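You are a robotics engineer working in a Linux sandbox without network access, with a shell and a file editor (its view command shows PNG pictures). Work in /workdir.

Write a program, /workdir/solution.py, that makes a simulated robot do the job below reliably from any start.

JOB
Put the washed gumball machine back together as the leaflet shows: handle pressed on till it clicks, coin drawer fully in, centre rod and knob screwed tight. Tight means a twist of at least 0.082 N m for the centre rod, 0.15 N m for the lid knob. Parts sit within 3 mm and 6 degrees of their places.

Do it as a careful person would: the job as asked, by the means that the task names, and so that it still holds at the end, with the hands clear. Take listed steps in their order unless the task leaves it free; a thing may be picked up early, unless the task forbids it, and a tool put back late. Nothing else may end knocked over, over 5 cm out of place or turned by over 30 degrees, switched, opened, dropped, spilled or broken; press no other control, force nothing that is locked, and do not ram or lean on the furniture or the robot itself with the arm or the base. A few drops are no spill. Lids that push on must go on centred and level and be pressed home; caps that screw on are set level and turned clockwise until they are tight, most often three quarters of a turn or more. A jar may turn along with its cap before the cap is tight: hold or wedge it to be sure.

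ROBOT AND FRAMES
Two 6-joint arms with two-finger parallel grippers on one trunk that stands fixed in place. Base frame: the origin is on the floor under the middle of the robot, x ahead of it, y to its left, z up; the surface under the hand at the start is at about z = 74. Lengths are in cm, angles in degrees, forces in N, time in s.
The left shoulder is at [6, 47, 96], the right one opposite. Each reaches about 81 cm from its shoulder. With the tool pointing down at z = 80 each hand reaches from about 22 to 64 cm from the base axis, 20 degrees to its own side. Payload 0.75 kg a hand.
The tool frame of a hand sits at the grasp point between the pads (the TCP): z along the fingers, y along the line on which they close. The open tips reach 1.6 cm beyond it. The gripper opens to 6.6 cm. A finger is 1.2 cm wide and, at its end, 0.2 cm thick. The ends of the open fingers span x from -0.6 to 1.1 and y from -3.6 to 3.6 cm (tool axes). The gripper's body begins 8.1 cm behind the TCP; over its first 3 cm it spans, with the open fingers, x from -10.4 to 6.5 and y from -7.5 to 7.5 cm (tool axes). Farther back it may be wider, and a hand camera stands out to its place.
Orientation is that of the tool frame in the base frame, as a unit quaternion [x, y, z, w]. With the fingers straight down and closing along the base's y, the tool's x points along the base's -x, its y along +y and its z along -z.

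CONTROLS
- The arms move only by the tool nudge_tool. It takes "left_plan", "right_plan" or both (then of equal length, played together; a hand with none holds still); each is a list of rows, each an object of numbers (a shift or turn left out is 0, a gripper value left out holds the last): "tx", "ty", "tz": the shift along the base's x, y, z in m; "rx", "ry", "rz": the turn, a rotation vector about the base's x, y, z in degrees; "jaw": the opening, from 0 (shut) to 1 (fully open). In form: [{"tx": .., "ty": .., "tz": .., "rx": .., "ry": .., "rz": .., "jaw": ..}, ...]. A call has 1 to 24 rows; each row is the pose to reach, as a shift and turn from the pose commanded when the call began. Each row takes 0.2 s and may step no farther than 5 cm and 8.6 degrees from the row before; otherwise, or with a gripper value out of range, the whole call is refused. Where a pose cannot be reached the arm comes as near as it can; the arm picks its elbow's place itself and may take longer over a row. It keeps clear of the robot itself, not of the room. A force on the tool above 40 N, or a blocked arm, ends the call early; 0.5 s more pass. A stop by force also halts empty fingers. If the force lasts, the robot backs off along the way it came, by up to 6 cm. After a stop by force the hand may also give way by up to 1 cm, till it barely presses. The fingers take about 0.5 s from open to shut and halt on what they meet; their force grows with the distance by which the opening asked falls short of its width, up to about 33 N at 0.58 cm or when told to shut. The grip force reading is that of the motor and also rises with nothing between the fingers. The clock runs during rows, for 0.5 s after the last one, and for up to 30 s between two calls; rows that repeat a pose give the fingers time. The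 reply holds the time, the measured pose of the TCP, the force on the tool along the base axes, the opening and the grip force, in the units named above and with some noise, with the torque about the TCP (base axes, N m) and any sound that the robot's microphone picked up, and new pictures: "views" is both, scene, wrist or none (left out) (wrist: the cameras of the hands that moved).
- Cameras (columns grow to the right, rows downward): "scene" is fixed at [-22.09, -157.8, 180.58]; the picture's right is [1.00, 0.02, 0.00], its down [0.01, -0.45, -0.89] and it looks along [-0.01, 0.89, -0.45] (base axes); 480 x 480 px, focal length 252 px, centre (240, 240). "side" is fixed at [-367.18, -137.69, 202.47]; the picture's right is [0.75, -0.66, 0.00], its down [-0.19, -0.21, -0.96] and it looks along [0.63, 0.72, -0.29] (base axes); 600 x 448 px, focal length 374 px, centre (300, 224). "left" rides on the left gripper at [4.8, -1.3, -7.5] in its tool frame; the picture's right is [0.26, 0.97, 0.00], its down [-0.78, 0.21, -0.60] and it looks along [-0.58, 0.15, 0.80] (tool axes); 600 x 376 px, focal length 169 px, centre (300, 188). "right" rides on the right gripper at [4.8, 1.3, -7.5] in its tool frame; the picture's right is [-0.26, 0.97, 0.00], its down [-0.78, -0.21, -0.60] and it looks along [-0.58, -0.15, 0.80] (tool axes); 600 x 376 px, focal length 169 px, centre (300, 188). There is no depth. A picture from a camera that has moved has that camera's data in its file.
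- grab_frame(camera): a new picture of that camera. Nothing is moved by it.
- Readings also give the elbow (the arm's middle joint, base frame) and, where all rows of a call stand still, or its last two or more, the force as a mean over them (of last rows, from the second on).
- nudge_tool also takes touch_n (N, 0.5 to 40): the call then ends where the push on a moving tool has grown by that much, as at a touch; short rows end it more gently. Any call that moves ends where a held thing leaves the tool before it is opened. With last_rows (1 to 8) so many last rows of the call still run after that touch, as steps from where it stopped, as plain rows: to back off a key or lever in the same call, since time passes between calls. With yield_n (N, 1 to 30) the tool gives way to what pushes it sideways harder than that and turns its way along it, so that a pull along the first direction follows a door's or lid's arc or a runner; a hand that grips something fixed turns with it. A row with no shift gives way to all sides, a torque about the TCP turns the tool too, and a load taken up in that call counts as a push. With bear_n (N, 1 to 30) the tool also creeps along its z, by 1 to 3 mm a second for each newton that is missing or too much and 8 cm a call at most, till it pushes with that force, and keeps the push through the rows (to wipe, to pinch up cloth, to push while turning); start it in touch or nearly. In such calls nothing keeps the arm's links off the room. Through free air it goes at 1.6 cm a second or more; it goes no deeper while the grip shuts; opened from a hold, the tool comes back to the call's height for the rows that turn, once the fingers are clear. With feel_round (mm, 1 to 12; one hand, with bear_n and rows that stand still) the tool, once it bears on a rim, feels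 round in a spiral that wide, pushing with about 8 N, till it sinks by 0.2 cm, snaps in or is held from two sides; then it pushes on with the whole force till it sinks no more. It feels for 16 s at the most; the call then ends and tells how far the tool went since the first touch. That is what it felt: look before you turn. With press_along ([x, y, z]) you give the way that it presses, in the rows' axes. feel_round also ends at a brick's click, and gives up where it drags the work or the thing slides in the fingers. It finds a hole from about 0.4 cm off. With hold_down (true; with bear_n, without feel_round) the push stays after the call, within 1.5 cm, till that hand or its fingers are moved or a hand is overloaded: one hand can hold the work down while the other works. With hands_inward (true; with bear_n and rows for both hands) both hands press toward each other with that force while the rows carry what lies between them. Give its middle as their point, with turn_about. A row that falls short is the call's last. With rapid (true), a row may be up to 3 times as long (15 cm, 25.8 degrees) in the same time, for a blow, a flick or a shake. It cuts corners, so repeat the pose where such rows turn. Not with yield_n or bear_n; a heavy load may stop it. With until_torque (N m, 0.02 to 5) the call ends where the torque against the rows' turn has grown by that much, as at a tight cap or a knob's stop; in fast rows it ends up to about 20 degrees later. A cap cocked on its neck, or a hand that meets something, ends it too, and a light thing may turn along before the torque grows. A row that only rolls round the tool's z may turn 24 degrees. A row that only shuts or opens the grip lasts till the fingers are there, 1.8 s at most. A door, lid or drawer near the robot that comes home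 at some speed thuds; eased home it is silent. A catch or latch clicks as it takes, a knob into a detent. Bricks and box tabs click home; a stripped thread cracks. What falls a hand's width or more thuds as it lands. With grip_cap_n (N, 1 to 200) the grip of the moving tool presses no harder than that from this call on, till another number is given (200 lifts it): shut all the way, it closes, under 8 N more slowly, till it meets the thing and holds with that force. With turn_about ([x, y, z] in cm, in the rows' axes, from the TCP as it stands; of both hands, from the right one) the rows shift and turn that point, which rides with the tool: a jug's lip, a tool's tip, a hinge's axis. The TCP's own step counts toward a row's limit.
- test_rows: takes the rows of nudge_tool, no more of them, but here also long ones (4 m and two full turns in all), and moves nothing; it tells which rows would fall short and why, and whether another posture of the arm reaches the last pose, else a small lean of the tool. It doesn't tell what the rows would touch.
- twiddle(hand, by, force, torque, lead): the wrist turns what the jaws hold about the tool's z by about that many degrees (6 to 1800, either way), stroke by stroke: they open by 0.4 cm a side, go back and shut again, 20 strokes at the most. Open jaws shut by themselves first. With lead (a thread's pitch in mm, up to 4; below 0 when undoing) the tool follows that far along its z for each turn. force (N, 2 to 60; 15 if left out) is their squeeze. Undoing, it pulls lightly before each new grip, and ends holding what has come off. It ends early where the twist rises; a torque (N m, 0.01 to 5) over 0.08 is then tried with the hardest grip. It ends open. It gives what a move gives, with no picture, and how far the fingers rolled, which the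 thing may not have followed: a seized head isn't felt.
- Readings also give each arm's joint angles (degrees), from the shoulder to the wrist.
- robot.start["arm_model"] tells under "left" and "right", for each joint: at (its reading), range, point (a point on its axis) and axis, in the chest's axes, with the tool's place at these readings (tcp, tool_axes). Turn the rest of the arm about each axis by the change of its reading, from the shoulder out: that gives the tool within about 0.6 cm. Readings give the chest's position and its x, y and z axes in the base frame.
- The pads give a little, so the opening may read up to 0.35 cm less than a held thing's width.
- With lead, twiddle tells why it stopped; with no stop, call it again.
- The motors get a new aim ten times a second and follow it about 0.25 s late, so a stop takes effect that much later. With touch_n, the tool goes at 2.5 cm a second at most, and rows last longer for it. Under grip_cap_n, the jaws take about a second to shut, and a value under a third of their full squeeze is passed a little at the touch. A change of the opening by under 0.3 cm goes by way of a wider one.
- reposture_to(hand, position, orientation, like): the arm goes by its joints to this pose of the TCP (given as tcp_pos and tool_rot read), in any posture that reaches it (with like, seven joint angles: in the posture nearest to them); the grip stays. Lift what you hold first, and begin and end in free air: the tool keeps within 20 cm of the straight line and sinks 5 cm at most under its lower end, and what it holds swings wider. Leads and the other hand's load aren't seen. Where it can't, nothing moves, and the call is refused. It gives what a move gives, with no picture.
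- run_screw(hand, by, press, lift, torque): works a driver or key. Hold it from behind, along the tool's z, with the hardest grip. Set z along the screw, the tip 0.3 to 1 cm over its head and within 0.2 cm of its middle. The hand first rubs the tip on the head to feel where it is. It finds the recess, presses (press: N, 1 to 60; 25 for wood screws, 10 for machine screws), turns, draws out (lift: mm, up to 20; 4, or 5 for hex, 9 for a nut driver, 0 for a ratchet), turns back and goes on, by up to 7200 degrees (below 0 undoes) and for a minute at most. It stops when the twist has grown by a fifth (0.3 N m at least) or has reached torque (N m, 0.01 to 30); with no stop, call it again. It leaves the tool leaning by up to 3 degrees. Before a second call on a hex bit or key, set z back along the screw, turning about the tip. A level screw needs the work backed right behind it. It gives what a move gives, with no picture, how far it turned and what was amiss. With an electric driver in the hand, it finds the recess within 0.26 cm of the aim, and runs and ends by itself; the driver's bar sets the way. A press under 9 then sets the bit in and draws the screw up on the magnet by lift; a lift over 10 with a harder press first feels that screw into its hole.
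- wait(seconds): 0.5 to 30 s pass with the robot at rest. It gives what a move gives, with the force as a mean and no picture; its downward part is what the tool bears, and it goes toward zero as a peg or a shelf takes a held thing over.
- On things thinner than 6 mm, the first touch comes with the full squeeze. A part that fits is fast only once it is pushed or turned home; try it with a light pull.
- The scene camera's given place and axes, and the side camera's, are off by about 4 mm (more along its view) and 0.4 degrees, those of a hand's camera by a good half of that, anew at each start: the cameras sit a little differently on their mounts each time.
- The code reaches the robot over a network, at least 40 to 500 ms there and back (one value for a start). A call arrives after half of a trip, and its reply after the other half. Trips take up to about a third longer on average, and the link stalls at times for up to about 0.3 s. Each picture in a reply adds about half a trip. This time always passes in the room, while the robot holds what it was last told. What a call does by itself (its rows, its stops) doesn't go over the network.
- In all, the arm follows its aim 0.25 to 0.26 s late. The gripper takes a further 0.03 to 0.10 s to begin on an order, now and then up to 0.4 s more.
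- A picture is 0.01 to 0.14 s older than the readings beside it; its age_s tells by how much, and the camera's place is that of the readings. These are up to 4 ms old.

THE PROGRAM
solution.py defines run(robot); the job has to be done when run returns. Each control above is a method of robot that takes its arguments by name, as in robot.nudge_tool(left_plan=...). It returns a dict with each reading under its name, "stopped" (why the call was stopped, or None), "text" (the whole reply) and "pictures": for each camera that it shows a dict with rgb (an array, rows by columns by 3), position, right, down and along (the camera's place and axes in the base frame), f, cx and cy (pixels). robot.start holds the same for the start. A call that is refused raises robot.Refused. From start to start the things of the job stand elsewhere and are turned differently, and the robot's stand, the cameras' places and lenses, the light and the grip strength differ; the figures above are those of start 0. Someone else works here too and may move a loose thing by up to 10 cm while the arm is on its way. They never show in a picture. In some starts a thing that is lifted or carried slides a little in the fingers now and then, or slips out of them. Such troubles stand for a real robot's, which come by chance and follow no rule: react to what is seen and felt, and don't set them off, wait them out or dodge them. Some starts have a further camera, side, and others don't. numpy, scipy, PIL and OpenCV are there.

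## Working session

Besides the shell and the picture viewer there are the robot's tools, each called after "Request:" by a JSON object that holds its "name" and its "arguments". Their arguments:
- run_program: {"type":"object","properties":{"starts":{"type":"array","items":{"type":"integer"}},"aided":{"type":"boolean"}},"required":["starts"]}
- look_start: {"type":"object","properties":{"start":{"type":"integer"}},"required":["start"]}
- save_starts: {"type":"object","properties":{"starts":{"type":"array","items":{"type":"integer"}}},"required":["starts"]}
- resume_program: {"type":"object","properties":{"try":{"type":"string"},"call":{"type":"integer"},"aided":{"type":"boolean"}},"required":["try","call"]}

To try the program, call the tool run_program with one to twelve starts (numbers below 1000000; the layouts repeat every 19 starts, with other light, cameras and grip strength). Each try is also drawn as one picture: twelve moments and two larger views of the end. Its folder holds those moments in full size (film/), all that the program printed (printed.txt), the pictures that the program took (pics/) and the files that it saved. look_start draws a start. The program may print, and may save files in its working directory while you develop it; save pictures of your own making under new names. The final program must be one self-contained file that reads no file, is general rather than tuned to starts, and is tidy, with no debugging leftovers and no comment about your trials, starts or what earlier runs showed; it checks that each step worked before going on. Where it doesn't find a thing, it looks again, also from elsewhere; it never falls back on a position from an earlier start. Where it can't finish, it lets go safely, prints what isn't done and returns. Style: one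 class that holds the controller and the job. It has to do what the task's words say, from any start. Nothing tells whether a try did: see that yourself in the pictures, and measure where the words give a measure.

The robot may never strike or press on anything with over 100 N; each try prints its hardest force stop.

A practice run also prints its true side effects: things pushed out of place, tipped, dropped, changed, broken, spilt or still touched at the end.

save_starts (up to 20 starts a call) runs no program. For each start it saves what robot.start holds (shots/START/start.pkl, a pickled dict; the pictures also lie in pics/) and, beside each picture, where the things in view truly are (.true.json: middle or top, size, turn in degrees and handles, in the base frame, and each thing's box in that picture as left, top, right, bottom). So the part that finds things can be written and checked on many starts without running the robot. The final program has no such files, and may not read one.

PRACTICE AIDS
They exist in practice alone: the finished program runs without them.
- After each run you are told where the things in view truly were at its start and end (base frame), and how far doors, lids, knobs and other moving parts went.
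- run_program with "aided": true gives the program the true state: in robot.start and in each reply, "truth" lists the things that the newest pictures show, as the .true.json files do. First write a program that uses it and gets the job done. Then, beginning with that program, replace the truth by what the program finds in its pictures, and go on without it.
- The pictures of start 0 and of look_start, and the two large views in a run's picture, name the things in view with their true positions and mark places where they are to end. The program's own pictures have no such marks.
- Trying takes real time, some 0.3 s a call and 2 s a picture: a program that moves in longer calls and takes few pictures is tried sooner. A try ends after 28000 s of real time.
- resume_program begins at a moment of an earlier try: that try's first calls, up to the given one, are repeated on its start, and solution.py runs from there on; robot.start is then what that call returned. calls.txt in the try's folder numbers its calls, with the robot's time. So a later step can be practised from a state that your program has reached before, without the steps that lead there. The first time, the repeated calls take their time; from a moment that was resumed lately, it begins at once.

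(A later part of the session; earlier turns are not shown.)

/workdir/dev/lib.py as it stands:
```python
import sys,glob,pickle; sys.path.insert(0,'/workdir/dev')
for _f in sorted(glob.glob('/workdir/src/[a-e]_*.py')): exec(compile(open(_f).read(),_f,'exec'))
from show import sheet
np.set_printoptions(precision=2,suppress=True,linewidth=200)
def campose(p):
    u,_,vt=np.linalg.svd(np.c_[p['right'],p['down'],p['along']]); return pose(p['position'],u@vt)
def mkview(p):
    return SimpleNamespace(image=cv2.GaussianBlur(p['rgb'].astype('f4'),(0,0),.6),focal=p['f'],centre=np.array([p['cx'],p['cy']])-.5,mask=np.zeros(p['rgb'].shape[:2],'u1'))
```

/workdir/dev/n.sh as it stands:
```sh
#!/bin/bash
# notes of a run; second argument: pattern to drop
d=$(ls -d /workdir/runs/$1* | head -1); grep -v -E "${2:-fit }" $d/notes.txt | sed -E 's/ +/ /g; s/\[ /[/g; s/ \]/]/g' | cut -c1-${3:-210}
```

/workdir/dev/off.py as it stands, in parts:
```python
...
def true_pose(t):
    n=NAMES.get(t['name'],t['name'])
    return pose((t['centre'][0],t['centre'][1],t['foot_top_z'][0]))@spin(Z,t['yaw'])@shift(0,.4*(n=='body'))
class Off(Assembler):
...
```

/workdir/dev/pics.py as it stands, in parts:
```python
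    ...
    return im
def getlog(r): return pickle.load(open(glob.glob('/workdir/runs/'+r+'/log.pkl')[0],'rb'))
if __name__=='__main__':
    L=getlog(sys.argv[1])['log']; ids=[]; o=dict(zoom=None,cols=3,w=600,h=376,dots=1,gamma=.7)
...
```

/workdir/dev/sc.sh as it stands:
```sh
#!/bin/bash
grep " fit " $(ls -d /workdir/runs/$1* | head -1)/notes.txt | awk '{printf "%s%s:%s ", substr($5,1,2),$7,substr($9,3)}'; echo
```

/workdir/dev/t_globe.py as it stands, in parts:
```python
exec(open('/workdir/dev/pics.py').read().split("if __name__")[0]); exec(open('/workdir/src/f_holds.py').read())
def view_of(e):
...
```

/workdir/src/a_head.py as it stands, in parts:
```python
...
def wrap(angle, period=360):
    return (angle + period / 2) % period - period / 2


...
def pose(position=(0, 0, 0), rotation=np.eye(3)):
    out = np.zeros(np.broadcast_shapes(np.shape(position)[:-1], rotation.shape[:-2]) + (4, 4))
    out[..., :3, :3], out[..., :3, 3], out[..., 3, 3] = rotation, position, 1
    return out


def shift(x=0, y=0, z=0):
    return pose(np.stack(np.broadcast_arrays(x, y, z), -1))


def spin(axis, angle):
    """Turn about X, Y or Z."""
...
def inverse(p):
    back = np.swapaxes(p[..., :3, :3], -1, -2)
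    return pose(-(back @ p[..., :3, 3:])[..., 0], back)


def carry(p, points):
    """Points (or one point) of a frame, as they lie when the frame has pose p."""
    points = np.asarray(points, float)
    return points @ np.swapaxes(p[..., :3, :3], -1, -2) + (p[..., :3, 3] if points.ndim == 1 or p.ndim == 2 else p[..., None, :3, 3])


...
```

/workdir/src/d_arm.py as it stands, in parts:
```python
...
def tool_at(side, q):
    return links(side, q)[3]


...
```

```bash
cd /workdir; dev/n.sh 025_start1 'fit (mach|body)' 150 | sed -n '/INSTALL drawer/,/INSTALL chute/p' | head -90
```

```text
[138 c55 p19] INSTALL drawer
[138 c55 p19] take drawer right lean 25.00 cost 2.12
[153 c59 p20] fit drawer pic 19 score 0.64 weight 186.45 share 0.82 off [-0.02 -0.04 -0.09 0.04 -0.07 -0.03] sd [0.1 0.2 0.1 0.3 0.3 0.4]
[155 c61 p21] fit drawer pic 20 score 0.64 weight 218.90 share 0.82 off [-0.02 -0.04 -0.01 -0.04 -0.01 0.17] sd [0.1 0.1 0.1 0.3 0.2 0.3]
[160 c64 p21] gap 1.09 of 1.12
[163 c66 p22] fit drawer pic 21 score 0.68 weight 220.48 share 0.73 off [-0.05 -0.01 0.07 -0.33 0.46 0.07] sd [0.1 0.1 0.1 0.8 1.5 0.8]
[163 c66 p22] fetched drawer hold [0.04 -0.01 0.03 -0.33 0.35 0.07]
[178 c70 p23] fit drawer pic 22 score 0.37 weight 220.45 share 0.73 off [0. 0. -0. -0. 0. 0.] sd [0. 0. 0. 0. 0. 0.]
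[178 c70 p23] fit drawer pic 22 score 0.50 weight 225.90 share 0.73 off [-0.01 0. -0.09 -0. -2.46 0.03] sd [0.1 0. 0.1 0.1 1.2 0.1]
[178 c70 p23] fit drawer pic 22 score 0.59 weight 226.47 share 0.74 off [0.09 -0. -0.16 -0.24 -4.75 0.06] sd [0.3 0. 0.3 0.4 2.5 0.4]
[178 c70 p23] fit drawer pic 22 score 0.50 weight 226.56 share 0.74 off [0.18 0.01 -0.39 -0.04 -8.72 0.15] sd [0.1 0. 0.2 0.3 3.5 0.3]
[178 c70 p23] fit drawer pic 22 score 0.60 weight 226.38 share 0.74 off [-0.06 -0. 0.16 -0.15 1.29 0.08] sd [0.1 0. 0.2 0.3 3.5 0.3]
[178 c70 p23] fit drawer pic 22 score 0.42 weight 203.44 share 0.76 off [0.23 -0.01 -0.52 -0.09 -7.3 0.35] sd [0.1 0. 0.2 0.3 3.5 0.3]
[178 c70 p23] fit drawer pic 22 score 0.56 weight 226.25 share 0.74 off [-0.19 -0.01 0.55 -0.1 8.25 0.13] sd [0.1 0. 0.2 0.3 3.5 0.3]
[178 c70 p23] fit drawer pic 22 score 0.33 weight 198.51 share 0.72 off [0.33 -0. -0.81 -0.01 -11.57 0.18] sd [0.1 0. 0.2 0.3 3.5 0.3]
[178 c70 p23] fit drawer pic 22 score 0.37 weight 204.44 share 0.71 off [-0.09 -0.03 0.51 -0.07 8.66 0.39] sd [0.1 0. 0.2 0.3 3.5 0.3]
[178 c70 p23] fit drawer pic 22 score 0.28 weight 182.81 share 0.60 off [-0.06 0.02 -0.28 -0.01 -2.32 0.06] sd [0.1 0. 0.2 0.3 3.5 0.3]
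[178 c70 p23] fit drawer pic 22 score 0.41 weight 155.97 share 0.61 off [0.13 0.05 -0.06 0.24 1.55 -0.31] sd [0.1 0. 0.2 0.3 3.5 0.3]
[182 c72 p24] fit drawer pic 23 score 0.61 weight 226.50 share 0.74 off [0. -0. -0. 0. -0. 0.] sd [0. 0. 0. 0. 0. 0.]
[182 c72 p24] fit drawer pic 23 score 0.62 weight 226.24 share 0.74 off [0. -0.01 -0.02 0. -0.05 0.06] sd [0.1 0. 0.1 0.1 1.2 0.1]
[210 c90 p25] fit drawer pic 24 score 0.55 weight 197.72 share 0.66 off [-0. -0. 0. 0. -0. 0.] sd [0. 0. 0. 0. 0. 0.]
[210 c90 p25] fit drawer pic 24 score 0.54 weight 197.82 share 0.66 off [-0. -0.01 0.01 0.01 0.09 0.1] sd [0.1 0. 0.1 0.1 1.2 0.1]
[210 c90 p25] offset enter [5.85 0.27 0.62] [-0.3 -8.1 2.1] [11. -8. 0.]
[226 c100 p26] fit drawer pic 25 score 0.55 weight 182.90 share 0.62 off [-0. -0. -0. 0. -0. 0.] sd [0. 0. 0. 0. 0. 0.]
[226 c100 p26] fit drawer pic 25 score 0.57 weight 182.75 share 0.62 off [0.02 -0.01 -0.03 -0. -0.66 0.05] sd [0.1 0. 0.1 0.1 1.2 0.1]
[226 c100 p26] offset enter [5.2 0.27 0.74] [-0. -6.9 3.1] [2. -2. -2.]
[226 c100 p26] offset push_home [5.2 0.27 0.74] [-0. -6.9 3.1] [2. -2. -2.]
[230 c102 p27] fit drawer pic 26 score 0.52 weight 160.94 share 0.56 off [-0. -0. 0. 0. -0. 0.] sd [0. 0. 0. 0. 0. 0.]
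[230 c102 p27] fit drawer pic 26 score 0.55 weight 161.32 share 0.56 off [0.01 -0.03 0.01 0.02 -0.66 0.15] sd [0.1 0. 0.1 0.1 1.2 0.1]
[233 c104 p28] fit drawer pic 27 score 0.54 weight 125.19 share 0.46 off [-0. -0. 0. 0. -0. -0.] sd [0. 0. 0. 0. 0. 0.]
[233 c104 p28] fit drawer pic 27 score 0.57 weight 125.18 share 0.46 off [0.02 -0.02 -0.03 0.01 -0.71 0.06] sd [0.1 0. 0.1 0.1 1.2 0.1]
[236 c106 p29] fit drawer pic 28 score 0.50 weight 97.85 share 0.39 off [0. -0. -0. 0. 0. 0.] sd [0. 0. 0. 0. 0. 0.]
[236 c106 p29] fit drawer pic 28 score 0.57 weight 97.34 share 0.39 off [0.02 -0.01 -0.05 0.01 -0.1 0.07] sd [0.1 0. 0.1 0.1 1.2 0.1]
[239 c108 p30] fit drawer pic 29 score 0.54 weight 75.23 share 0.31 off [0. -0. -0. -0. 0. -0.] sd [0. 0. 0. 0. 0. 0.]
[239 c108 p30] fit drawer pic 29 score 0.70 weight 74.60 share 0.31 off [0.01 -0. -0.04 0. 0.21 0.04] sd [0.1 0. 0.1 0.1 1.2 0.1]
[239 c108 p30] offset push_home [0.03 0.09 0.03] [-0. -0.1 -0.1] [13. -7. 1.]
[245 c112 p31] fit drawer pic 30 score 0.36 weight 168.62 share 0.82 off [0. -0.01 0.07 -0.97 0.56 0.22] sd [0.1 0.1 0.1 1.5 1.5 1.5]
[245 c112 p31] fit drawer pic 30 score 0.22 weight 162.51 share 0.82 off [-0.09 -0.05 -0.06 -1.38 -3.94 0.8] sd [0.1 0.1 0.1 1.5 1.5 1.5]
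[245 c112 p31] fit drawer pic 30 score 0.19 weight 165.38 share 0.82 off [-0.16 -0.03 0.09 -0.52 -0.82 1.31] sd [0.1 0.1 0.1 1.5 1.5 1.5]
[249 c114 p32] fit drawer pic 31 score 0.33 weight 123.51 share 0.81 off [-0.03 0.02 -0.09 0.71 0.04 -0.39] sd [0.1 0.1 0.1 1.5 1.5 1.5]
[249 c114 p32] fit drawer pic 31 score 0.25 weight 122.48 share 0.81 off [-0.36 0.04 0. -0.16 -2.51 1.21] sd [0.1 0.1 0.1 1.5 1.5 1.5]
[249 c114 p32] fit drawer pic 31 score 0.20 weight 126.67 share 0.81 off [0.04 0. -0.13 0.88 -1.16 -0.23] sd [0.1 0.1 0.1 1.5 1.5 1.5]
[254 c116 p33] fit drawer pic 32 score 0.37 weight 124.45 share 0.81 off [0.03 0.05 0.03 0.23 -0.17 -0.16] sd [0.1 0.1 0.1 1.5 1.5 1.5]
[254 c116 p33] fit drawer pic 32 score 0.29 weight 124.84 share 0.81 off [-0.52 0.07 0.1 0.31 -0.87 -0.19] sd [0.1 0.1 0.1 1.5 1.5 1.5]
[254 c116 p33] fit drawer pic 32 score 0.18 weight 120.50 share 0.83 off [-0.02 0.01 -0.04 -0.11 -0.66 0.53] sd [0.1 0.1 0.1 1.5 1.5 1.5]
[254 c116 p33] TROUBLE the coin drawer is not in its place lose < is_seated < is_seated < install < install
[262 c121 p34] FIND drawer
[262 c121 p34] truth drawer [42.7, 2.9, 75.9] yaw -95.00 tilt 0 [74.6, 77.3]
[262 c121 p34] fit drawer pic 33 score 0.55 weight 46.86 share 0.41 off [-0.23 0.15 0.02 0.04 0.05 -0.32] sd [0.7 0.7 0.1 0.2 0.2 5.7]
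[262 c121 p34] INSTALL drawer
[262 c121 p34] take drawer right lean 30.00 cost 1.41
[266 c123 p35] fit drawer pic 34 score 0.73 weight 73.52 share 0.42 off [0.08 -0.09 -0. -0.05 0. 0.17] sd [0.2 0.2 0.1 0.2 0.2 0.8]
[268 c125 p36] fit drawer pic 35 score 0.73 weight 82.62 share 0.41 off [-0. -0.05 -0.02 -0.07 0.01 -0.01] sd [0.1 0.1 0.1 0.2 0.2 0.4]
[273 c128 p36] gap 1.04 of 1.12
[276 c130 p37] fit drawer pic 36 score 0.64 weight 225.22 share 0.74 off [0.02 -0.03 0.06 -0.93 -0.46 0.26] sd [0.1 0.1 0.1 0.8 1.5 0.8]
[276 c130 p37] fetched drawer hold [0. -0.03 0.05 -0.93 -0.36 0.27]
[278 c132 p38] fit drawer pic 37 score 0.63 weight 225.22 share 0.74 off [0. 0. -0. -0. -0. -0.] sd [0. 0. 0. 0. 0. 0.]
[278 c132 p38] fit drawer pic 37 score 0.64 weight 225.36 share 0.74 off [0.01 0. 0.01 -0.02 -0.16 0.] sd [0.1 0. 0.1 0.1 1.2 0.1]
[282 c134 p39] fit drawer pic 38 score 0.62 weight 225.22 share 0.74 off [0. -0. -0. -0. -0. 0.] sd [0. 0. 0. 0. 0. 0.]
[282 c134 p39] fit drawer pic 38 score 0.61 weight 225.03 share 0.74 off [-0. -0. -0.01 -0. 0.04 0.04] sd [0.1 0. 0.1 0.1 1.2 0.1]
[305 c149 p40] fit drawer pic 39 score 0.48 weight 189.96 share 0.64 off [-0. -0. 0. 0. -0. 0.] sd [0. 0. 0. 0. 0. 0.]
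[305 c149 p40] fit drawer pic 39 score 0.55 weight 188.22 share 0.64 off [0.03 -0.02 -0.07 0.01 -1.43 0.15] sd [0.1 0. 0.1 0.1 1.2 0.1]
[305 c149 p40] offset enter [5.78 0.34 0.85] [-0.2 -7.8 2.6] [5. -2. 1.]
[321 c159 p41] fit drawer pic 40 score 0.48 weight 197.59 share 0.66 off [-0. -0. 0. 0. -0. 0.] sd [0. 0. 0. 0. 0. 0.]
[321 c159 p41] fit drawer pic 40 score 0.51 weight 196.95 share 0.66 off [0.02 -0.02 -0.03 0.01 -0.7 0.14] sd [0.1 0. 0.1 0.1 1.2 0.1]
[321 c159 p41] offset enter [5.84 0.29 0.58] [-0.2 -8. 2.3] [-0. 2. -2.]
[341 c172 p42] fit drawer pic 41 score 0.52 weight 191.78 share 0.65 off [0. -0. -0. 0. -0. 0.] sd [0. 0. 0. 0. 0. 0.]
[341 c172 p42] fit drawer pic 41 score 0.54 weight 192.30 share 0.65 off [0.02 -0.02 -0.02 0.01 -0.6 0.12] sd [0.1 0. 0.1 0.1 1.2 0.1]
[341 c172 p42] offset enter [5.82 0.31 0.64] [-0.3 -7.6 2.6] [13. -11. 2.]
[362 c185 p43] fit drawer pic 42 score 0.44 weight 187.88 share 0.64 off [0. -0. 0. 0. -0. 0.] sd [0. 0. 0. 0. 0. 0.]
[362 c185 p43] fit drawer pic 42 score 0.49 weight 187.80 share 0.64 off [0.06 -0.03 -0.08 0.02 -1.61 0.18] sd [0.1 0. 0.1 0.1 1.2 0.1]
[362 c185 p43] offset enter [5.78 0.28 0.6] [-0.1 -7.8 1.7] [8. -6. -1.]
[374 c192 p44] fit drawer pic 43 score 0.46 weight 199.47 share 0.67 off [0. -0. -0. 0. -0. 0.] sd [0. 0. 0. 0. 0. 0.]
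[374 c192 p44] fit drawer pic 43 score 0.49 weight 201.03 share 0.67 off [0.03 -0.02 -0.01 0.01 -0.69 0.13] sd [0.1 0. 0.1 0.1 1.2 0.1]
[374 c192 p44] offset enter [5.82 0.31 0.44] [-0.6 -7.7 2.6] [1. 3. -0.]
[390 c202 p45] fit drawer pic 44 score 0.43 weight 200.42 share 0.67 off [0. -0. 0. 0. 0. 0.] sd [0. 0. 0. 0. 0. 0.]
[390 c202 p45] fit drawer pic 44 score 0.45 weight 202.59 share 0.68 off [0.03 -0.04 0.02 0.03 -0.23 0.24] sd [0.1 0. 0.1 0.1 1.2 0.1]
[390 c202 p45] offset enter [5.82 0.39 0.59] [0.1 -7.5 3.2] [-1. 9. 2.]
[411 c215 p46] fit drawer pic 45 score 0.48 weight 224.04 share 0.74 off [0. -0. 0. 0. 0. 0.] sd [0. 0. 0. 0. 0. 0.]
[411 c215 p46] fit drawer pic 45 score 0.50 weight 224.72 share 0.74 off [0.01 -0.01 0.04 0.02 0.2 0.12] sd [0.1 0. 0.1 0.1 1.2 0.1]
[411 c215 p46] offset enter [6.09 0.7 0.56] [-0.4 -7.9 2.6] [6. -0. 0.]
[424 c223 p47] fit drawer pic 46 score 0.44 weight 205.34 share 0.68 off [0. -0. 0. 0. 0. 0.] sd [0. 0. 0. 0. 0. 0.]
[424 c223 p47] fit drawer pic 46 score 0.49 weight 208.03 share 0.69 off [0.05 -0.03 -0. 0.01 -0.47 0.18] sd [0.1 0. 0.1 0.1 1.2 0.1]
[424 c223 p47] offset enter [5.84 0.35 0.51] [0.1 -7.9 3.2] [-1. 8. 1.]
[448 c238 p48] fit drawer pic 47 score 0.36 weight 197.42 share 0.67 off [0. -0. 0. 0. 0. 0.] sd [0. 0. 0. 0. 0. 0.]
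[448 c238 p48] fit drawer pic 47 score 0.42 weight 202.62 share 0.68 off [0.04 -0.04 0.03 0.03 -0.24 0.25] sd [0.1 0. 0.1 0.1 1.2 0.1]
[448 c238 p48] fit drawer pic 47 score 0.50 weight 201.88 share 0.67 off [0.04 -0.07 0.05 0.03 -0.13 1.09] sd [0.3 0. 0.3 0.4 2.5 0.4]
[448 c238 p48] fit drawer pic 47 score 0.45 weight 198.23 share 0.67 off [0.08 -0.05 -0.22 0.08 -3.6 0.67] sd [0.1 0. 0.2 0.3 3.5 0.3]
[448 c238 p48] fit drawer pic 47 score 0.48 weight 201.30 share 0.68 off [-0.05 -0.07 0.28 0.08 4.6 0.94] sd [0.1 0. 0.2 0.3 3.5 0.3]
[448 c238 p48] fit drawer pic 47 score 0.34 weight 189.83 share 0.72 off [0.01 0.05 -0.27 -0.17 -0.66 -0.47] sd [0.1 0. 0.2 0.3 3.5 0.3]
```

```bash
cd /workdir; cat > /tmp/ent.py <<'E'
exec(open('/workdir/dev/pics.py').read().split("if __name__")[0])
import re
NAMES={}
def tp(t,n): return pose((t['centre'][0],t['centre'][1],t['foot_top_z'][0]))@spin(Z,t['yaw'])@shift(0,.4*(n=='body'))
name=sys.argv[1]
for r in sys.argv[2:]:
    L=getlog(r)['log']; cur=None; print(r)
    for l in open(glob.glob('/workdir/runs/'+r)[0]+'/notes.txt'):
        if 'INSTALL' in l: cur=l.split()[-1]
        if cur==name and ('offset enter' in l or 'offset push' in l):
            p=int(re.search(r' p(\d+)\]',l).group(1))-1; t=L[p]['truth']
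            s=re.sub(r'\s+',' ',l.split('offset')[1]).strip()
            if name in t and 'body' in t:
                d,b=t[name],t['body']; print(' ',p,s,'| true',carry(inverse(tp(b,'body')),d['centre']).round(2),'yaw',wrap(d['yaw']-b['yaw']),'tilt',d['tilt'],'z',np.round(np.array(d['foot_top_z'])-74,1))
E
python /tmp/ent.py drawer 025_start1 025_start4 025_start6 025_start9 025_start7 | grep -v push
```

```text
025_start1
  24 enter [5.85 0.27 0.62] [-0.3 -8.1 2.1] [11. -8. 0.] | true [9.38 0.28 2.4 ] yaw 2.0 tilt 8 z [0.5 4.3]
  25 enter [5.2 0.27 0.74] [-0. -6.9 3.1] [ 2. -2. -2.] | true [8.78 0.17 2.5 ] yaw 2.0 tilt 8 z [0.6 4.4]
  39 enter [5.78 0.34 0.85] [-0.2 -7.8 2.6] [ 5. -2. 1.] | true [9.38 0.26 2.5 ] yaw 3.0 tilt 9 z [0.5 4.5]
  40 enter [5.84 0.29 0.58] [-0.2 -8. 2.3] [-0. 2. -2.] | true [9.38 0.19 2.3 ] yaw 2.0 tilt 9 z [0.3 4.3]
  41 enter [5.82 0.31 0.64] [-0.3 -7.6 2.6] [ 13. -11. 2.] | true [9.39 0.13 2.4 ] yaw 2.0 tilt 8 z [0.4 4.3]
  42 enter [5.78 0.28 0.6 ] [-0.1 -7.8 1.7] [ 8. -6. -1.] | true [9.4 0.1 2.3] yaw 2.0 tilt 9 z [0.3 4.3]
  43 enter [5.82 0.31 0.44] [-0.6 -7.7 2.6] [ 1. 3. -0.] | true [9.4 0.2 2.1] yaw 3.0 tilt 9 z [0.1 4.1]
  44 enter [5.82 0.39 0.59] [ 0.1 -7.5 3.2] [-1. 9. 2.] | true [9.41 0.24 2.3 ] yaw 3.0 tilt 9 z [0.3 4.3]
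  45 enter [6.09 0.7 0.56] [-0.4 -7.9 2.6] [ 6. -0. 0.] | true [9.72 0.73 2.3 ] yaw 3.0 tilt 9 z [0.3 4.3]
  46 enter [5.84 0.35 0.51] [ 0.1 -7.9 3.2] [-1. 8. 1.] | true [9.43 0.27 2.3 ] yaw 3.0 tilt 9 z [0.3 4.3]
  47 enter [5.86 0.35 0.63] [-0.2 -7.8 3.8] [ 3. -3. -1.] | true [9.44 0.21 2.3 ] yaw 3.0 tilt 9 z [0.3 4.3]
  48 enter [5.85 0.32 0.48] [-0.2 -7.9 3.7] [ 5. -0. 0.] | true [9.44 0.21 2.1 ] yaw 3.0 tilt 10 z [0.1 4.2]
  49 enter [5.97 0.3 0.06] [-0.5 -7.9 3. ] [ 5. -6. -1.] | true [9.55 0.3  1.8 ] yaw 3.0 tilt 7 z [0.  3.7]
  50 enter [5.85 0.27 0.59] [-0.2 -8. 3.2] [ 14. -15. -1.] | true [9.46 0.14 2.3 ] yaw 2.0 tilt 8 z [0.4 4.3]
  51 enter [5.88 0.17 0.19] [-0.2 -7.8 3. ] [ 13. -15. -0.] | true [9.56 0.13 2.  ] yaw 2.0 tilt 7 z [0.1 3.9]
  52 enter [6.05 1.1 0.6 ] [ 0.1 -6.9 1.1] [-0. 6. -2.] | true [9.66 0.96 2.4 ] yaw 0.0 tilt 7 z [0.5 4.3]
  53 enter [5.82 0.39 0.77] [-0.2 -7.9 3.4] [ 14. -16. -1.] | true [9.4  0.28 2.5 ] yaw 3.0 tilt 9 z [0.5 4.4]
  54 enter [5.99 0.32 0.02] [-0.6 -6.3 2.8] [ 7. -4. -1.] | true [9.59 0.27 1.8 ] yaw 3.0 tilt 5 z [0.1 3.6]
  62 enter [5.89 0.41 0.46] [-0.1 -7.8 3.5] [ 13. -14. -0.] | true [9.4  0.38 2.3 ] yaw 3.0 tilt 8 z [0.4 4.2]
  63 enter [5.91 0.38 0.3 ] [-0.2 -8. 3.2] [ 9. -9. -1.] | true [9.4  0.38 2.1 ] yaw 3.0 tilt 8 z [0.2 4. ]
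  64 enter [5.83 0.47 0.76] [ 0.4 -7. 4.6] [-1. 10. 2.] | true [9.42 0.22 2.5 ] yaw 4.0 tilt 8 z [0.6 4.4]
  65 enter [5.06 0.24 0.8 ] [ 0.2 -7.1 3.8] [ 3. -6. -0.] | true [8.7  0.09 2.5 ] yaw 2.0 tilt 9 z [0.6 4.5]
  79 enter [5.28 0.37 0.6 ] [ 0.2 -7.3 4.1] [-4. 8. -2.] | true [8.91 0.17 2.5 ] yaw 3.0 tilt 7 z [0.6 4.3]
025_start4
  31 enter [5.45 0.31 0.61] [-0.1 -7.7 3.4] [ 1. 6. -3.] | true [9.   0.12 2.5 ] yaw 3.0 tilt 7 z [0.6 4.4]
  32 enter [5.47 0.32 0.65] [ 0.2 -7. 3.6] [ 0. -1. -5.] | true [9.08 0.18 2.5 ] yaw 3.0 tilt 7 z [0.7 4.4]
  33 enter [5.52 0.34 0.7 ] [-0. -7.2 3.5] [ 0. -4. -2.] | true [9.08 0.18 2.6 ] yaw 4.0 tilt 8 z [0.7 4.4]
  34 enter [5.68 0.39 0.74] [ 0.2 -7.2 3.9] [ 2. -11. -4.] | true [9.24 0.3  2.6 ] yaw 4.0 tilt 8 z [0.7 4.5]
  35 enter [5.17 0.18 0.68] [-0.1 -7.2 2.5] [-1. 3. -3.] | true [8.72 0.16 2.5 ] yaw 2.0 tilt 8 z [0.6 4.4]
025_start6
  24 enter [5.14 0.27 0.69] [-0.4 -7.6 3.3] [-1. -4. -3.] | true [8.77 0.19 2.5 ] yaw 3.0 tilt 8 z [0.6 4.4]
025_start9
  34 enter [5.09 0.31 0.66] [-0.6 -6.8 3.4] [-0. -0. -5.] | true [8.76 0.09 2.5 ] yaw 3.0 tilt 7 z [0.6 4.4]
025_start7
  44 enter [5.17 0.26 0.8 ] [-0.2 -7.1 3.7] [ 1. -1. -4.] | true [8.78 0.14 2.5 ] yaw 2.0 tilt 9 z [0.6 4.5]
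```

```bash
cd /workdir; for p in chute plate; do python /tmp/ent.py $p 025_start1 025_start4 025_start6 025_start9 025_start7 | grep -v push | cut -c1-130; done;  for p in wheel baffle rod ring globe lid; do echo $p $(python /tmp/ent.py $p 025_start1 025_start4 025_start6 025_start9 025_start7 | grep -v push | awk '/^025/{printf "%s ",n; n=0; next}{n++}END{print n}'); done
```

```text
025_start1
  103 enter [-0.04 -0.03 7.47] [-0.2 0.2 -0. ] [-3. -1. -2.] | true [-0.11 -7.03  9.6 ] yaw 0.0 tilt 0 z [ 7.9 11.3]
025_start4
  52 enter [0.28 0.04 8.18] [ 0. -0.8 -0.1] [-21. 2. -3.] | true [ 0.21 -7.   10.3 ] yaw -1.0 tilt 1 z [ 8.5 12. ]
  53 enter [0.16 0.08 8.71] [ 0.1 -0.6 0. ] [-13. 1. -0.] | true [ 0.07 -6.98 10.8 ] yaw 0.0 tilt 1 z [ 9.1 12.5]
  54 enter [-0. 0.03 7.63] [-0. -0. -0.2] [ 1. -1. -3.] | true [-0.   -7.04  9.7 ] yaw -1.0 tilt 0 z [ 8.  11.4]
025_start6
  40 enter [-0.06 0.01 7.8 ] [0.1 0.3 0.1] [ 2. -1. 2.] | true [-0.13 -7.05  9.9 ] yaw -1.0 tilt 0 z [ 8.2 11.6]
025_start9
  45 enter [-0.21 0.02 8.12] [0.2 0.9 0. ] [ 3. -4. 2.] | true [-0.26 -7.   10.2 ] yaw -1.0 tilt 1 z [ 8.5 12. ]
  46 enter [-0.11 0.02 7.95] [-0.1 0.2 0. ] [ 8. -7. 0.] | true [-0.16 -7.   10.1 ] yaw -1.0 tilt 0 z [ 8.4 11.8]
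  47 enter [-0.2 0.02 8.11] [ 0.2 0.6 -0.1] [-3. -1. 5.] | true [-0.15 -7.   10.2 ] yaw 0.0 tilt 1 z [ 8.5 12. ]
  48 enter [-0.16 0.02 8.04] [ 0.1 0.6 -0.1] [-3. -0. 1.] | true [-0.15 -7.   10.1 ] yaw 0.0 tilt 1 z [ 8.4 11.9]
  49 enter [-0.13 0.02 8. ] [ 0.1 0.2 -0.1] [ 7. -5. -0.] | true [-0.15 -7.   10.1 ] yaw 0.0 tilt 0 z [ 8.4 11.8]
  50 enter [-0.1 0.03 7.93] [-0.1 0.5 -0.1] [-3. 0. 1.] | true [-0.05 -7.01 10.  ] yaw 0.0 tilt 0 z [ 8.3 11.8]
  51 enter [-0.17 0.02 8.08] [-0.1 0.5 -0.1] [-2. -2. 6.] | true [-0.15 -7.   10.2 ] yaw 0.0 tilt 0 z [ 8.5 11.9]
  52 enter [-0.16 0.03 8.05] [ 0.1 0.2 -0.2] [ 1. -3. 4.] | true [-0.15 -7.   10.2 ] yaw 0.0 tilt 0 z [ 8.4 11.9]
  53 enter [-0.02 0.02 7.79] [0.1 0.5 0.1] [-2. 0. -3.] | true [-0.05 -7.01  9.9 ] yaw 1.0 tilt 0 z [ 8.2 11.6]
025_start7
  55 enter [0.06 0.01 7.35] [-0.2 -0.1 0.3] [ 4. -2. -5.] | true [-0.09 -7.12  9.5 ] yaw 0.0 tilt 0 z [ 7.8 11.2]
025_start1
  115 enter [0.12 0.01 4.43] [-0.4 -0.5 -0.2] [-1. -1. -0.] | true [ 0.06 -6.4  10.7 ] yaw 0.0 tilt 92 z [ 8.3 13.2]
  116 enter [0.04 0.02 4.2 ] [-0.4 -0.1 -0.2] [-1. -2. -2.] | true [ 0.02 -6.49 10.5 ] yaw 0.0 tilt 92 z [ 8.1 12.9]
025_start4
  72 enter [ 0.14 -0.04 4.56] [-0.2 -0.3 -0. ] [-7. 1. 0.] | true [ 0.15 -6.42 10.8 ] yaw 0.0 tilt 90 z [ 8.4 13.2]
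  73 enter [ 0.16 -0.04 4.62] [-0.2 -0.5 0.1] [-10. 2. -1.] | true [ 0.15 -6.42 10.9 ] yaw 0.0 tilt 90 z [ 8.5 13.3]
  74 enter [ 0.12 -0.01 4.48] [-0.3 -0.1 -0.1] [-4. 0. -0.] | true [ 0.09 -6.34 10.7 ] yaw 0.0 tilt 90 z [ 8.3 13.2]
  75 enter [ 0.03 -0.02 4.31] [-0.3 -0.2 -0.1] [ 3. -1. -0.] | true [ 0.01 -6.4  10.6 ] yaw 0.0 tilt 90 z [ 8.2 13. ]
025_start6
  57 enter [-0. 0.06 4.13] [-0.4 0.3 -0.2] [ 3. 0. -3.] | true [-0.13 -6.34 10.4 ] yaw 0.0 tilt 89 z [ 8.  12.9]
025_start9
  65 enter [0.07 0.03 4.06] [-0.1 -0.1 -0.1] [-3. 1. -3.] | true [ 0.09 -6.41 10.4 ] yaw 1.0 tilt 90 z [ 7.9 12.8]
025_start7
  67 enter [-0.01 0.07 4.32] [-0.2 0.1 -0. ] [ 1. -1. -1.] | true [-0.12 -6.41 10.6 ] yaw 0.0 tilt 90 z [ 8.2 13. ]
wheel 2 2 2 4 3
baffle 1 1 2 1 1
rod 1 1 1 1 1
ring 1 1 2 1 0
globe 2 1 1 1 0
lid 0 4 4 0 0
```

```bash
cd /workdir; dev/n.sh 025_start7 'fit |offset|stroke|twist' 200 | sed -n '/SURVEYED/,$p' | grep -v -E 'seated|DONE|fetched' | head -70; dev/n.sh 025_start9 'fit |offset|stroke|twist' 200 | grep -B4 -A3 missed
```

```text
[99 c36 p14] SURVEYED
[99 c36 p14] MOVE chute 4.16 [37.68 -33.04]
[99 c36 p14] take chute right lean -10.00 cost 4.16
[126 c47 p16] gap 0.29 of 0.38
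[146 c57 p19] truth chute [38.1, -32.6, 75.7] yaw 151.00 tilt 0 [74.0, 77.4]
[146 c57 p19] MOVE plate 3.88 [50.55 -33.34]
[146 c57 p19] take plate right lean 10.00 cost 3.88
[168 c68 p21] gap 2.92 of 3.00
[199 c80 p24] truth plate [50.9, -32.9, 74.8] yaw 174.00 tilt 0 [74.0, 75.7]
[199 c80 p24] DRAG right [49.64 -5.95] 39.15 13.51
[199 c80 p24] take body right lean 40.00 cost 13.51
[227 c92 p26] gap 0.93 of 0.70
[243 c101 p30] <nudge_tool> stopped in row 7 (right hand): the force on the tool passed its limit at 40 N ; the commanded pose is now the measured one
[250 c104 p30] TROUBLE a short move lies out of reach slide < let_go < drag < drag < bring_body
[256 c107 p30] DRAG right [43.5 -7.] -83.59 2.22
[256 c107 p30] take body right lean -10.00 cost 2.22
[282 c118 p32] gap 0.68 of 0.70
[317 c133 p37] now [43.81 -7.57] -85.97
[317 c133 p37] truth body [43.3, -7.3, 78.5] yaw -85.00 tilt 0 [74.0, 83.0]
[317 c133 p37] INSTALL drawer
[317 c133 p37] take drawer right lean 30.00 cost 1.18
[322 c135 p38] TROUBLE the coin drawer is not where it was lose < sight < take < take < pick
[331 c140 p39] FIND drawer
[331 c140 p39] truth drawer [36.1, -12.4, 75.3] yaw -70.00 tilt 0 [74.0, 76.7]
[331 c140 p39] INSTALL drawer
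[331 c140 p39] take drawer right lean 25.00 cost 1.91
[350 c151 p41] gap 1.08 of 1.12
[406 c181 p50] TRUE drawer in body [3.85 -0.03 1.9] yaw 0.00 tilt 0 body [43.3, -7.3, 78.5] -85.00 0
[406 c181 p50] INSTALL chute
[406 c181 p50] take chute right lean 25.00 cost 1.08
[432 c191 p52] gap 3.11 of 3.10
[491 c225 p62] TRUE chute in body [-0.19 -7.11 2.3] yaw 0.00 tilt 1 body [43.3, -7.3, 78.5] -85.00 0
[491 c225 p62] INSTALL plate
[491 c225 p62] take plate right lean 40.00 cost 1.23
[526 c238 p64] gap 2.89 of 3.00
[573 c263 p72] TRUE plate in body [-0.02 -6.42 6.4] yaw 0.00 tilt 91 body [43.3, -7.2, 78.5] -85.00 0
[573 c263 p72] INSTALL handle
[573 c263 p72] take handle right lean 45.00 cost 3.35
[594 c270 p74] gap 3.67 of 3.80
[611 c277 p77] take body left lean 40.00 cost 4.89
[636 c289 p79] gap 1.02 of 0.70
[656 c300 p80] <nudge_tool> heard: snap
[677 c309 p81] TRUE handle in body [0.02 -7.4 5.5] yaw 0.00 tilt 91 body [42.9, -6.7, 78.5] -91.00 0
[677 c309 p81] DRAG right [33.5 -3.5] -92.23 0.24
[677 c309 p81] take body right lean 10.00 cost 0.24
[702 c321 p83] gap 0.66 of 0.70
[718 c330 p86] now [33.56 -3.81] -97.16
[718 c330 p86] truth body [32.9, -3.6, 78.5] yaw -97.00 tilt 0 [74.0, 83.0]
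[718 c330 p86] INSTALL wheel
[718 c330 p86] take wheel left lean 10.00 cost 1.04
[742 c340 p88] gap 2.67 of 2.78
[820 c383 p97] TRUE wheel in body [-0.05 -0. 7.2] yaw 0.00 tilt 0 body [32.9, -3.6, 78.5] -97.00 0
[820 c383 p97] INSTALL baffle
[820 c383 p97] take baffle right lean 20.00 cost 1.95
[854 c397 p99] TROUBLE the baffle plate was missed lose < take < take < pick < fetch
[863 c402 p100] FIND baffle
[863 c402 p100] truth baffle [69.3, -38.7, 74.7] yaw 28.00 tilt 0 [74.0, 75.5]
[863 c402 p100] INSTALL baffle
[863 c402 p100] take baffle right lean 20.00 cost 2.29
[892 c415 p102] gap 2.12 of 2.26
[925 c433 p108] TRUE baffle in body [-0.16 0.08 8.9] yaw -180.00 tilt 0 body [32.9, -3.6, 78.5] -97.00 0
[925 c433 p108] INSTALL rod
[925 c433 p108] take rod right lean 30.00 cost 4.21
[955 c445 p110] gap 1.11 of 1.21
[1015 c470 p114] <nudge_tool> heard: thud, thud
[1017 c470 p114] take rod right lean 0.00 cost 4.21
[1021 c472 p115] TROUBLE the centre rod is not where it was lose < sight < take < take < straighten
[1030 c477 p116] FIND rod
[1030 c477 p116] truth rod [12.2, -14.4, 5.2] yaw -134.00 tilt 90 [4.6, 5.8]
[1030 c477 p116] EXC find:2054 < persist:1914 < assemble:1931 < <lambda>:2056 < dev_run:2020 ValueError('tilted')
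[139 c58 p21] truth body [43.9, -11.8, 78.5] yaw -86.00 tilt 0 [74.0, 83.0]
[139 c58 p21] INSTALL drawer
[139 c58 p21] MOVE drawer 2.90 [44.37 -39.53]
[139 c58 p21] take drawer right lean 0.00 cost 2.90
[158 c66 p23] TROUBLE the coin drawer was missed lose < take < take < pick < move
[165 c71 p24] FIND drawer
[165 c71 p24] truth drawer [30.9, -14.6, 75.3] yaw 174.00 tilt 0 [74.0, 76.7]
[165 c71 p24] INSTALL drawer
```

```bash
cd /workdir; cat > /tmp/q.py <<'E'
exec(open('/workdir/dev/pics.py').read().split("if __name__")[0])
np.set_printoptions(precision=2,suppress=True,linewidth=200)
def show(r,a,b):
    D=getlog(r)
    for w in D['wr']:
        if a<=w['call']<=b: print(w['call'],w['side'][0],'tcp',tool_at(w['side'],w['read'])[:3,3],'q',w['read'].round(0),'lead',(w['aim']-w['read']).round(1),'F',np.array(w['F']).round(0),w['held'],w['ok'],len(w['rows']))
    for i,e in enumerate(D['log']):
        if a<=e['call']<=b: print('pic',i,e['call'],'gap',e['gap'],{k:(t['centre'],t['yaw'],t['tilt']) for k,t in e['truth'].items() if k in sys.argv[4:]})
show(sys.argv[1],int(sys.argv[2]),int(sys.argv[3]))
E
cp /tmp/q.py dev/calls.py; python dev/calls.py 025_start7 91 105 body;  python dev/calls.py 025_start7 386 402 baffle; python dev/calls.py 025_start9 60 71 drawer
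```

```text
91 r tcp [ 62.13 -13.81  82.22] q [  40.   56.   56.  -43.   49. -102.] lead [-0.1 -1.3 -0.1  0.5  0.6 -0.8] F [10.  8. -1.] None True 4
92 r tcp [ 62.06 -13.52  82.64] q [  40.   55.   56.  -43.   49. -102.] lead [-0.3 -0.9 -0.   0.4  0.5 -0.6] F [8. 8. 1.] None True 3
93 r tcp [ 59.1  -13.72  82.91] q [ 42.  50.  66. -48.  48. -94.] lead [ 1.2 -1.1 -0.2  1.   0.  -0.6] F [ 0. -9.  1.] body True 9
95 r tcp [ 55.58 -13.26  82.76] q [ 45.  49.  68. -45.  54. -89.] lead [ 1.5 -1.2 -0.3  1.2  0.2 -0.6] F [16.  6.  1.] body True 12
97 r tcp [ 51.49 -12.14  82.85] q [ 49.  45.  74. -46.  55. -84.] lead [ 1.4 -0.8 -0.6  1.3 -0.1 -0.8] F [12.  2.  2.] body True 11
99 r tcp [45.98 -9.29 82.51] q [ 55.  61.  43. -34.  92. -64.] lead [ 1.4 -1.7  0.1  0.5 -0.9  0. ] F [-13. -31.   1.] body True 23
101 r tcp [45.55 -8.73 82.62] q [ 56.  65.  35. -34.  97. -64.] lead [0. 0. 0. 0. 0. 0.] F [17. 24.  3.] body False 8
103 r tcp [45.59 -8.81 82.59] q [ 56.  65.  35. -34.  98. -65.] lead [ 0.1 -1.7  0.2 -0.2  0.2  0. ] F [20. 27.  2.] body True 4
104 r tcp [45.56 -8.92 82.52] q [ 56.  65.  36. -34.  97. -65.] lead [ 0.1 -1.4 -0.4 -0.3  0.4 -0.1] F [ 9. 13. -1.] None True 3
105 r tcp [45.38 -9.1  82.21] q [ 56.  65.  36. -34.  97. -65.] lead [-0.1 -1.6 -0.7 -0.2  0.4 -0.2] F [13. 19. -1.] None True 4
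pic 26 94 gap 0.85 {'body': ([61.5, -9.4, 78.9], 81.0, 4)}
pic 27 96 gap 0.84 {'body': ([58.3, -9.2, 78.7], 74.0, 2)}
pic 28 98 gap 0.81 {'body': ([54.3, -8.1, 78.8], 74.0, 3)}
pic 29 100 gap 0.83 {'body': ([50.7, -7.4, 78.5], 39.0, 0)}
387 r tcp [ 67.51 -39.71  80.33] q [  4.  52.  59.  10.  50. 152.] lead [-0.  -0.8 -1.3  0.1  0.3  0.2] F [-12.  -1.  -1.] None True 30
389 r tcp [ 68.25 -39.36  77.8 ] q [  5.  56.  56.  10.  49. 152.] lead [ 0.  -1.6 -0.5 -0.2  0.1  0.3] F [14.  1. -2.] None True 7
391 r tcp [ 68.84 -38.98  76.09] q [  5.  60.  53.  10.  49. 152.] lead [-0.1 -1.7 -0.3  0.1  0.   0.3] F [13.  1. -1.] None True 5
392 r tcp [ 68.55 -39.    75.79] q [  5.  60.  53.  10.  49. 153.] lead [-0.1 -1.7 -0.8  0.1  0.1 -0.2] F [-18.  -2.  -1.] None True 4
393 r tcp [ 68.87 -38.93  76.04] q [  5.  60.  53.  10.  48. 153.] lead [-0.1 -1.6 -0.8  0.   0.6 -0.2] F [15.  1. -1.] None True 4
394 r tcp [ 68.98 -39.01  76.16] q [  5.  60.  53.  10.  48. 153.] lead [-0.1 -1.7 -0.5  0.1  0.5 -0.3] F [20.  1. -3.] None True 4
395 r tcp [ 68.6  -39.01  75.91] q [  5.  60.  53.  10.  49. 152.] lead [-0.  -1.7 -0.8  0.  -0.   0.1] F [-3. -1. -1.] None True 4
396 r tcp [ 68.79 -39.04  76.01] q [  5.  59.  53.  10.  48. 152.] lead [-0.  -1.6 -0.8  0.   0.4  0.3] F [22.  1. -3.] None True 4
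397 r tcp [ 68.7  -39.01  75.97] q [  5.  59.  53.  10.  49. 152.] lead [ 0.  -1.6 -0.9 -0.1  0.3  0.3] F [-4.  1. -0.] None True 3
398 r tcp [ 68.71 -39.01  75.99] q [  5.  59.  53.  10.  49. 152.] lead [-0.  -1.7 -0.7  0.   0.2  0. ] F [ 7.  2. -0.] None True 4
399 r tcp [ 68.65 -39.    76.  ] q [  5.  59.  53.  10.  49. 152.] lead [-0.  -1.6 -0.7 -0.1 -0.1 -0. ] F [-4. -0. -2.] None True 3
400 r tcp [ 67.82 -39.51  79.07] q [  4.  54.  57.  10.  50. 152.] lead [-0.  -1.6 -0.3  0.1 -0.3 -0.1] F [-16.  -1.  -2.] None True 8
401 r tcp [ 65.61 -41.78  95.61] q [  2.  42.  47.  10.  76. 137.] lead [-0.1 -1.3 -0.5  0.1  0.1 -0.2] F [-18.  -0.  -7.] None True 10
pic 97 388 gap 4.07 {'baffle': ([69.3, -38.7, 74.7], 28.0, 0)}
pic 98 390 gap 4.07 {'baffle': ([69.3, -38.7, 74.7], 28.0, 0)}
pic 99 402 gap 6.55 {'baffle': ([69.3, -38.7, 74.7], 28.0, 0)}
60 r tcp [ 30.25 -14.56  80.47] q [  52.   25.  107.    2.   48. -120.] lead [ 0.  -1.2 -0.2 -0.   0.2  0.2] F [ 7.  9. -2.] None True 46
62 r tcp [ 30.13 -14.61  78.33] q [  53.   28.  107.    2.   44. -120.] lead [ 0.1 -1.3 -0.2  0.  -0.   0. ] F [ 5.  7. -3.] None True 5
64 r tcp [ 29.94 -14.63  76.47] q [  53.   30.  108.    2.   42. -119.] lead [-0.1 -1.3 -0.4 -0.   0.  -0.1] F [ 2.  1. -2.] None True 5
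65 r tcp [ 30.04 -14.62  76.5 ] q [  53.   30.  108.    2.   42. -119.] lead [-0.  -1.3 -0.4 -0.   0.  -0.1] F [-2. -3. -2.] None True 4
66 r tcp [ 30.06 -14.61  76.53] q [  53.   30.  108.    2.   42. -120.] lead [-0.  -1.2 -0.4  0.   0.  -0.1] F [ 2.  2. -0.] None True 3
67 r tcp [ 30.07 -14.61  76.54] q [  53.   30.  108.    2.   42. -120.] lead [ 0.  -1.3 -0.3  0.   0.  -0. ] F [2. 3. 0.] None True 4
68 r tcp [ 30.07 -14.6   76.55] q [  53.   30.  108.    2.   42. -120.] lead [-0.  -1.3 -0.3 -0.   0.  -0. ] F [ 2.  3. -2.] None True 3
69 r tcp [ 29.97 -14.7   79.62] q [  53.   26.  108.    2.   46. -119.] lead [ 0.  -1.  -0.6  0.   0.2 -0.1] F [-5. -6. -3.] None True 8
70 r tcp [ 26.99 -15.21  96.1 ] q [ 62.   4. 105. -12.  67. -95.] lead [-0.  -0.5 -0.8  0.   0.2 -0.2] F [-1. -2. -3.] None True 10
pic 21 61 gap 5.71 {'drawer': ([30.9, -14.7, 75.3], 174.0, 0)}
pic 22 63 gap 5.71 {'drawer': ([30.9, -14.7, 75.3], 174.0, 0)}
pic 23 71 gap 6.62 {'drawer': ([30.9, -14.6, 75.3], 174.0, 0)}
```

```bash
cd /workdir; python dev/calls.py 025_start4 488 512 rod body | grep pic;  python dev/calls.py 025_start1 742 764 rod body | grep pic; dev/n.sh 025_start1 'fit (mach|body)' 150 | sed -n '/INSTALL rod/,/stroke/p' | cut -c1-140;  dev/n.sh 025_start1 'fit |offset' 150 | sed -n '/INSTALL ring/,$p' | cut -c1-170 | head -30
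```

```text
pic 118 499 gap 3.01 {'body': ([30.7, 3.4, 78.5], 53.0, 0), 'rod': ([30.4, 3.7, 89.1], 74.0, 0)}
pic 119 501 gap 3.01 {'body': ([30.7, 3.4, 78.5], 53.0, 0), 'rod': ([30.4, 3.7, 89.1], 74.0, 0)}
pic 120 508 gap 1.08 {'body': ([30.7, 3.4, 78.5], 53.0, 0), 'rod': ([30.4, 3.6, 89.1], 76.0, 0)}
pic 154 753 gap 2.97 {'body': ([34.5, -3.5, 78.5], 23.0, 0), 'rod': ([34.3, -3.1, 89.1], -34.0, 0)}
pic 155 755 gap 2.97 {'body': ([34.5, -3.5, 78.5], 23.0, 0), 'rod': ([34.3, -3.1, 89.1], -34.0, 0)}
pic 156 760 gap 1.1 {'body': ([34.5, -3.5, 78.5], 23.0, 0), 'rod': ([34.3, -3.1, 89.1], -35.0, 0)}
[1312 c719 p148] INSTALL rod
[1312 c719 p148] take rod right lean 40.00 cost 5.21
[1328 c723 p149] fit rod pic 148 score 0.67 weight 50.53 share 0.88 off [-0.07 -0.09 -0.01 -0.15 0.11 2.09] sd [0.1 0.1 0.1 0.2 0.2 2.2]
[1331 c725 p150] fit rod pic 149 score 0.66 weight 53.69 share 0.88 off [0.04 -0.05 -0.04 -0.18 0.02 0.39] sd [0.1 0.1 0.1 0.2 0.2 1.7]
[1335 c727 p150] gap 1.11 of 1.21
[1337 c729 p151] fit rod pic 150 score 0.70 weight 29.45 share 0.40 off [-0.23 -0.07 0.04 -0.45 0.86 -0.17] sd [0.2 0.2 0.1 1. 1.4 0.8]
[1337 c729 p151] fetched rod hold [-0.27 -0.04 0.01 -0.4 0.94 -0.17]
[1342 c731 p152] fit rod pic 151 score 0.69 weight 29.45 share 0.40 off [-0. -0. 0. 0. -0. -0.] sd [0. 0. 0. 0. 0. 0.]
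[1342 c731 p152] fit rod pic 151 score 0.73 weight 29.51 share 0.40 off [-0.09 0.04 -0.03 0.24 0.46 0.01] sd [0.2 0.1 0.1 0.6 1. 0.1]
[1344 c733 p153] fit rod pic 152 score 0.65 weight 30.45 share 0.40 off [-0. 0. 0. -0. -0. 0.] sd [0. 0. 0. 0. 0. 0.]
[1344 c733 p153] fit rod pic 152 score 0.68 weight 29.45 share 0.39 off [-0.12 0.06 -0.03 0.31 0.56 0.01] sd [0.2 0.1 0.1 0.6 1. 0.1]
[1353 c739 p154] fit rod pic 153 score 0.71 weight 29.45 share 0.40 off [-0. 0. -0. -0. -0. 0.] sd [0. 0. 0. 0. 0. 0.]
[1353 c739 p154] fit rod pic 153 score 0.73 weight 29.25 share 0.40 off [-0.04 0.01 -0.07 -0.01 0.12 -0.] sd [0.2 0.1 0.1 0.6 1. 0.1]
[1353 c739 p154] offset enter [0.02 -0.02 1.37] [-0.1 -0.2 -0.5] [-1. -1. -3.]
[1372 c750 p154] take rod right lean 0.00 cost 5.21
[1382 c753 p155] fit rod pic 154 score 0.72 weight 55.80 share 0.88 off [-0.06 0.09 -0.02 0.05 -0.06 1.7] sd [0.3 0.3 0.1 0.2 0.2 4.2]
[1385 c755 p156] fit rod pic 155 score 0.66 weight 67.20 share 0.88 off [0.02 -0.04 -0.01 -0.02 0.01 0.12] sd [0.1 0.1 0.1 0.2 0.2 2.]
[1391 c759 p156] gap 1.10 of 1.21
[1391 c760 p157] fit rod pic 156 score 0.71 weight 52.21 share 0.57 off [0. -0. 0. 0. 0. -0.] sd [0. 0. 0. 0. 0. 0.]
[1391 c760 p157] fit rod pic 156 score 0.71 weight 52.33 share 0.57 off [0. 0. 0.01 0.03 -0.03 -0.] sd [0.2 0.1 0.1 0.6 1. 0.1]
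[1415 c771 p157] stroke True 274.81 z 18.90 gap 1.10
[1609 c863 p165] INSTALL ring
[1609 c863 p165] take ring left lean 30.00 cost 2.66
[1643 c877 p167] gap 1.10 of 1.30
[1643 c878 p167] <nudge_tool> stopped in row 9 (left hand): the held thing left the tool; the commanded pose is now the measured one
[1645 c878 p167] TROUBLE the globe ring slipped out of the fingers lose < command < send < send < follow
[1654 c884 p168] FIND ring
[1654 c884 p168] truth ring [59.7, 44.6, 74.8] yaw -106.00 tilt 0 [74.0, 75.6]
[1654 c884 p168] INSTALL ring
[1654 c884 p168] take ring left lean 30.00 cost 2.68
[1679 c895 p170] gap 1.11 of 1.30
[1682 c897 p171] fetched ring hold [-0.1 -0. -0.32 0.85 -0.38 -0.42]
[1693 c899 p171] TROUBLE the globe ring slipped out of the fingers lose < command < send < send < follow
[1695 c902 p171] <nudge_tool> heard: thud
[1712 c907 p172] FIND ring
[1712 c907 p172] truth ring [32.6, -2.8, 83.7] yaw 162.00 tilt 5 [82.4, 85.1]
[1712 c907 p172] INSTALL ring
[1712 c907 p172] take ring right lean 30.00 cost 2.63
[1738 c919 p174] gap 1.15 of 1.30
[1743 c921 p175] fetched ring hold [0.01 -0.02 -0.03 -1.47 -3.47 -0.41]
[1778 c940 p181] seated True
[1778 c940 p181] TRUE ring in body [0.02 0.05 9.4] yaw 138.00 tilt 0 body [33.8, -3.2, 78.5] 29.00 0
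[1778 c940 p181] DONE ring
[1778 c940 p181] INSTALL globe
[1778 c940 p181] take globe left lean 20.00 cost 1.95
[1804 c950 p183] gap 0.36 of 0.30
[1807 c952 p184] fetched globe hold [-0.02 -0.25 0.1 -1.82 -0.18 0.04]
[1884 c989 p192] seated True
[1884 c989 p192] TRUE globe in body [0.06 -0.09 14.3] yaw -139.00 tilt 0 body [33.8, -3.2, 78.5] 29.00 0
[1884 c989 p192] DONE globe
[1884 c989 p192] INSTALL lid
```

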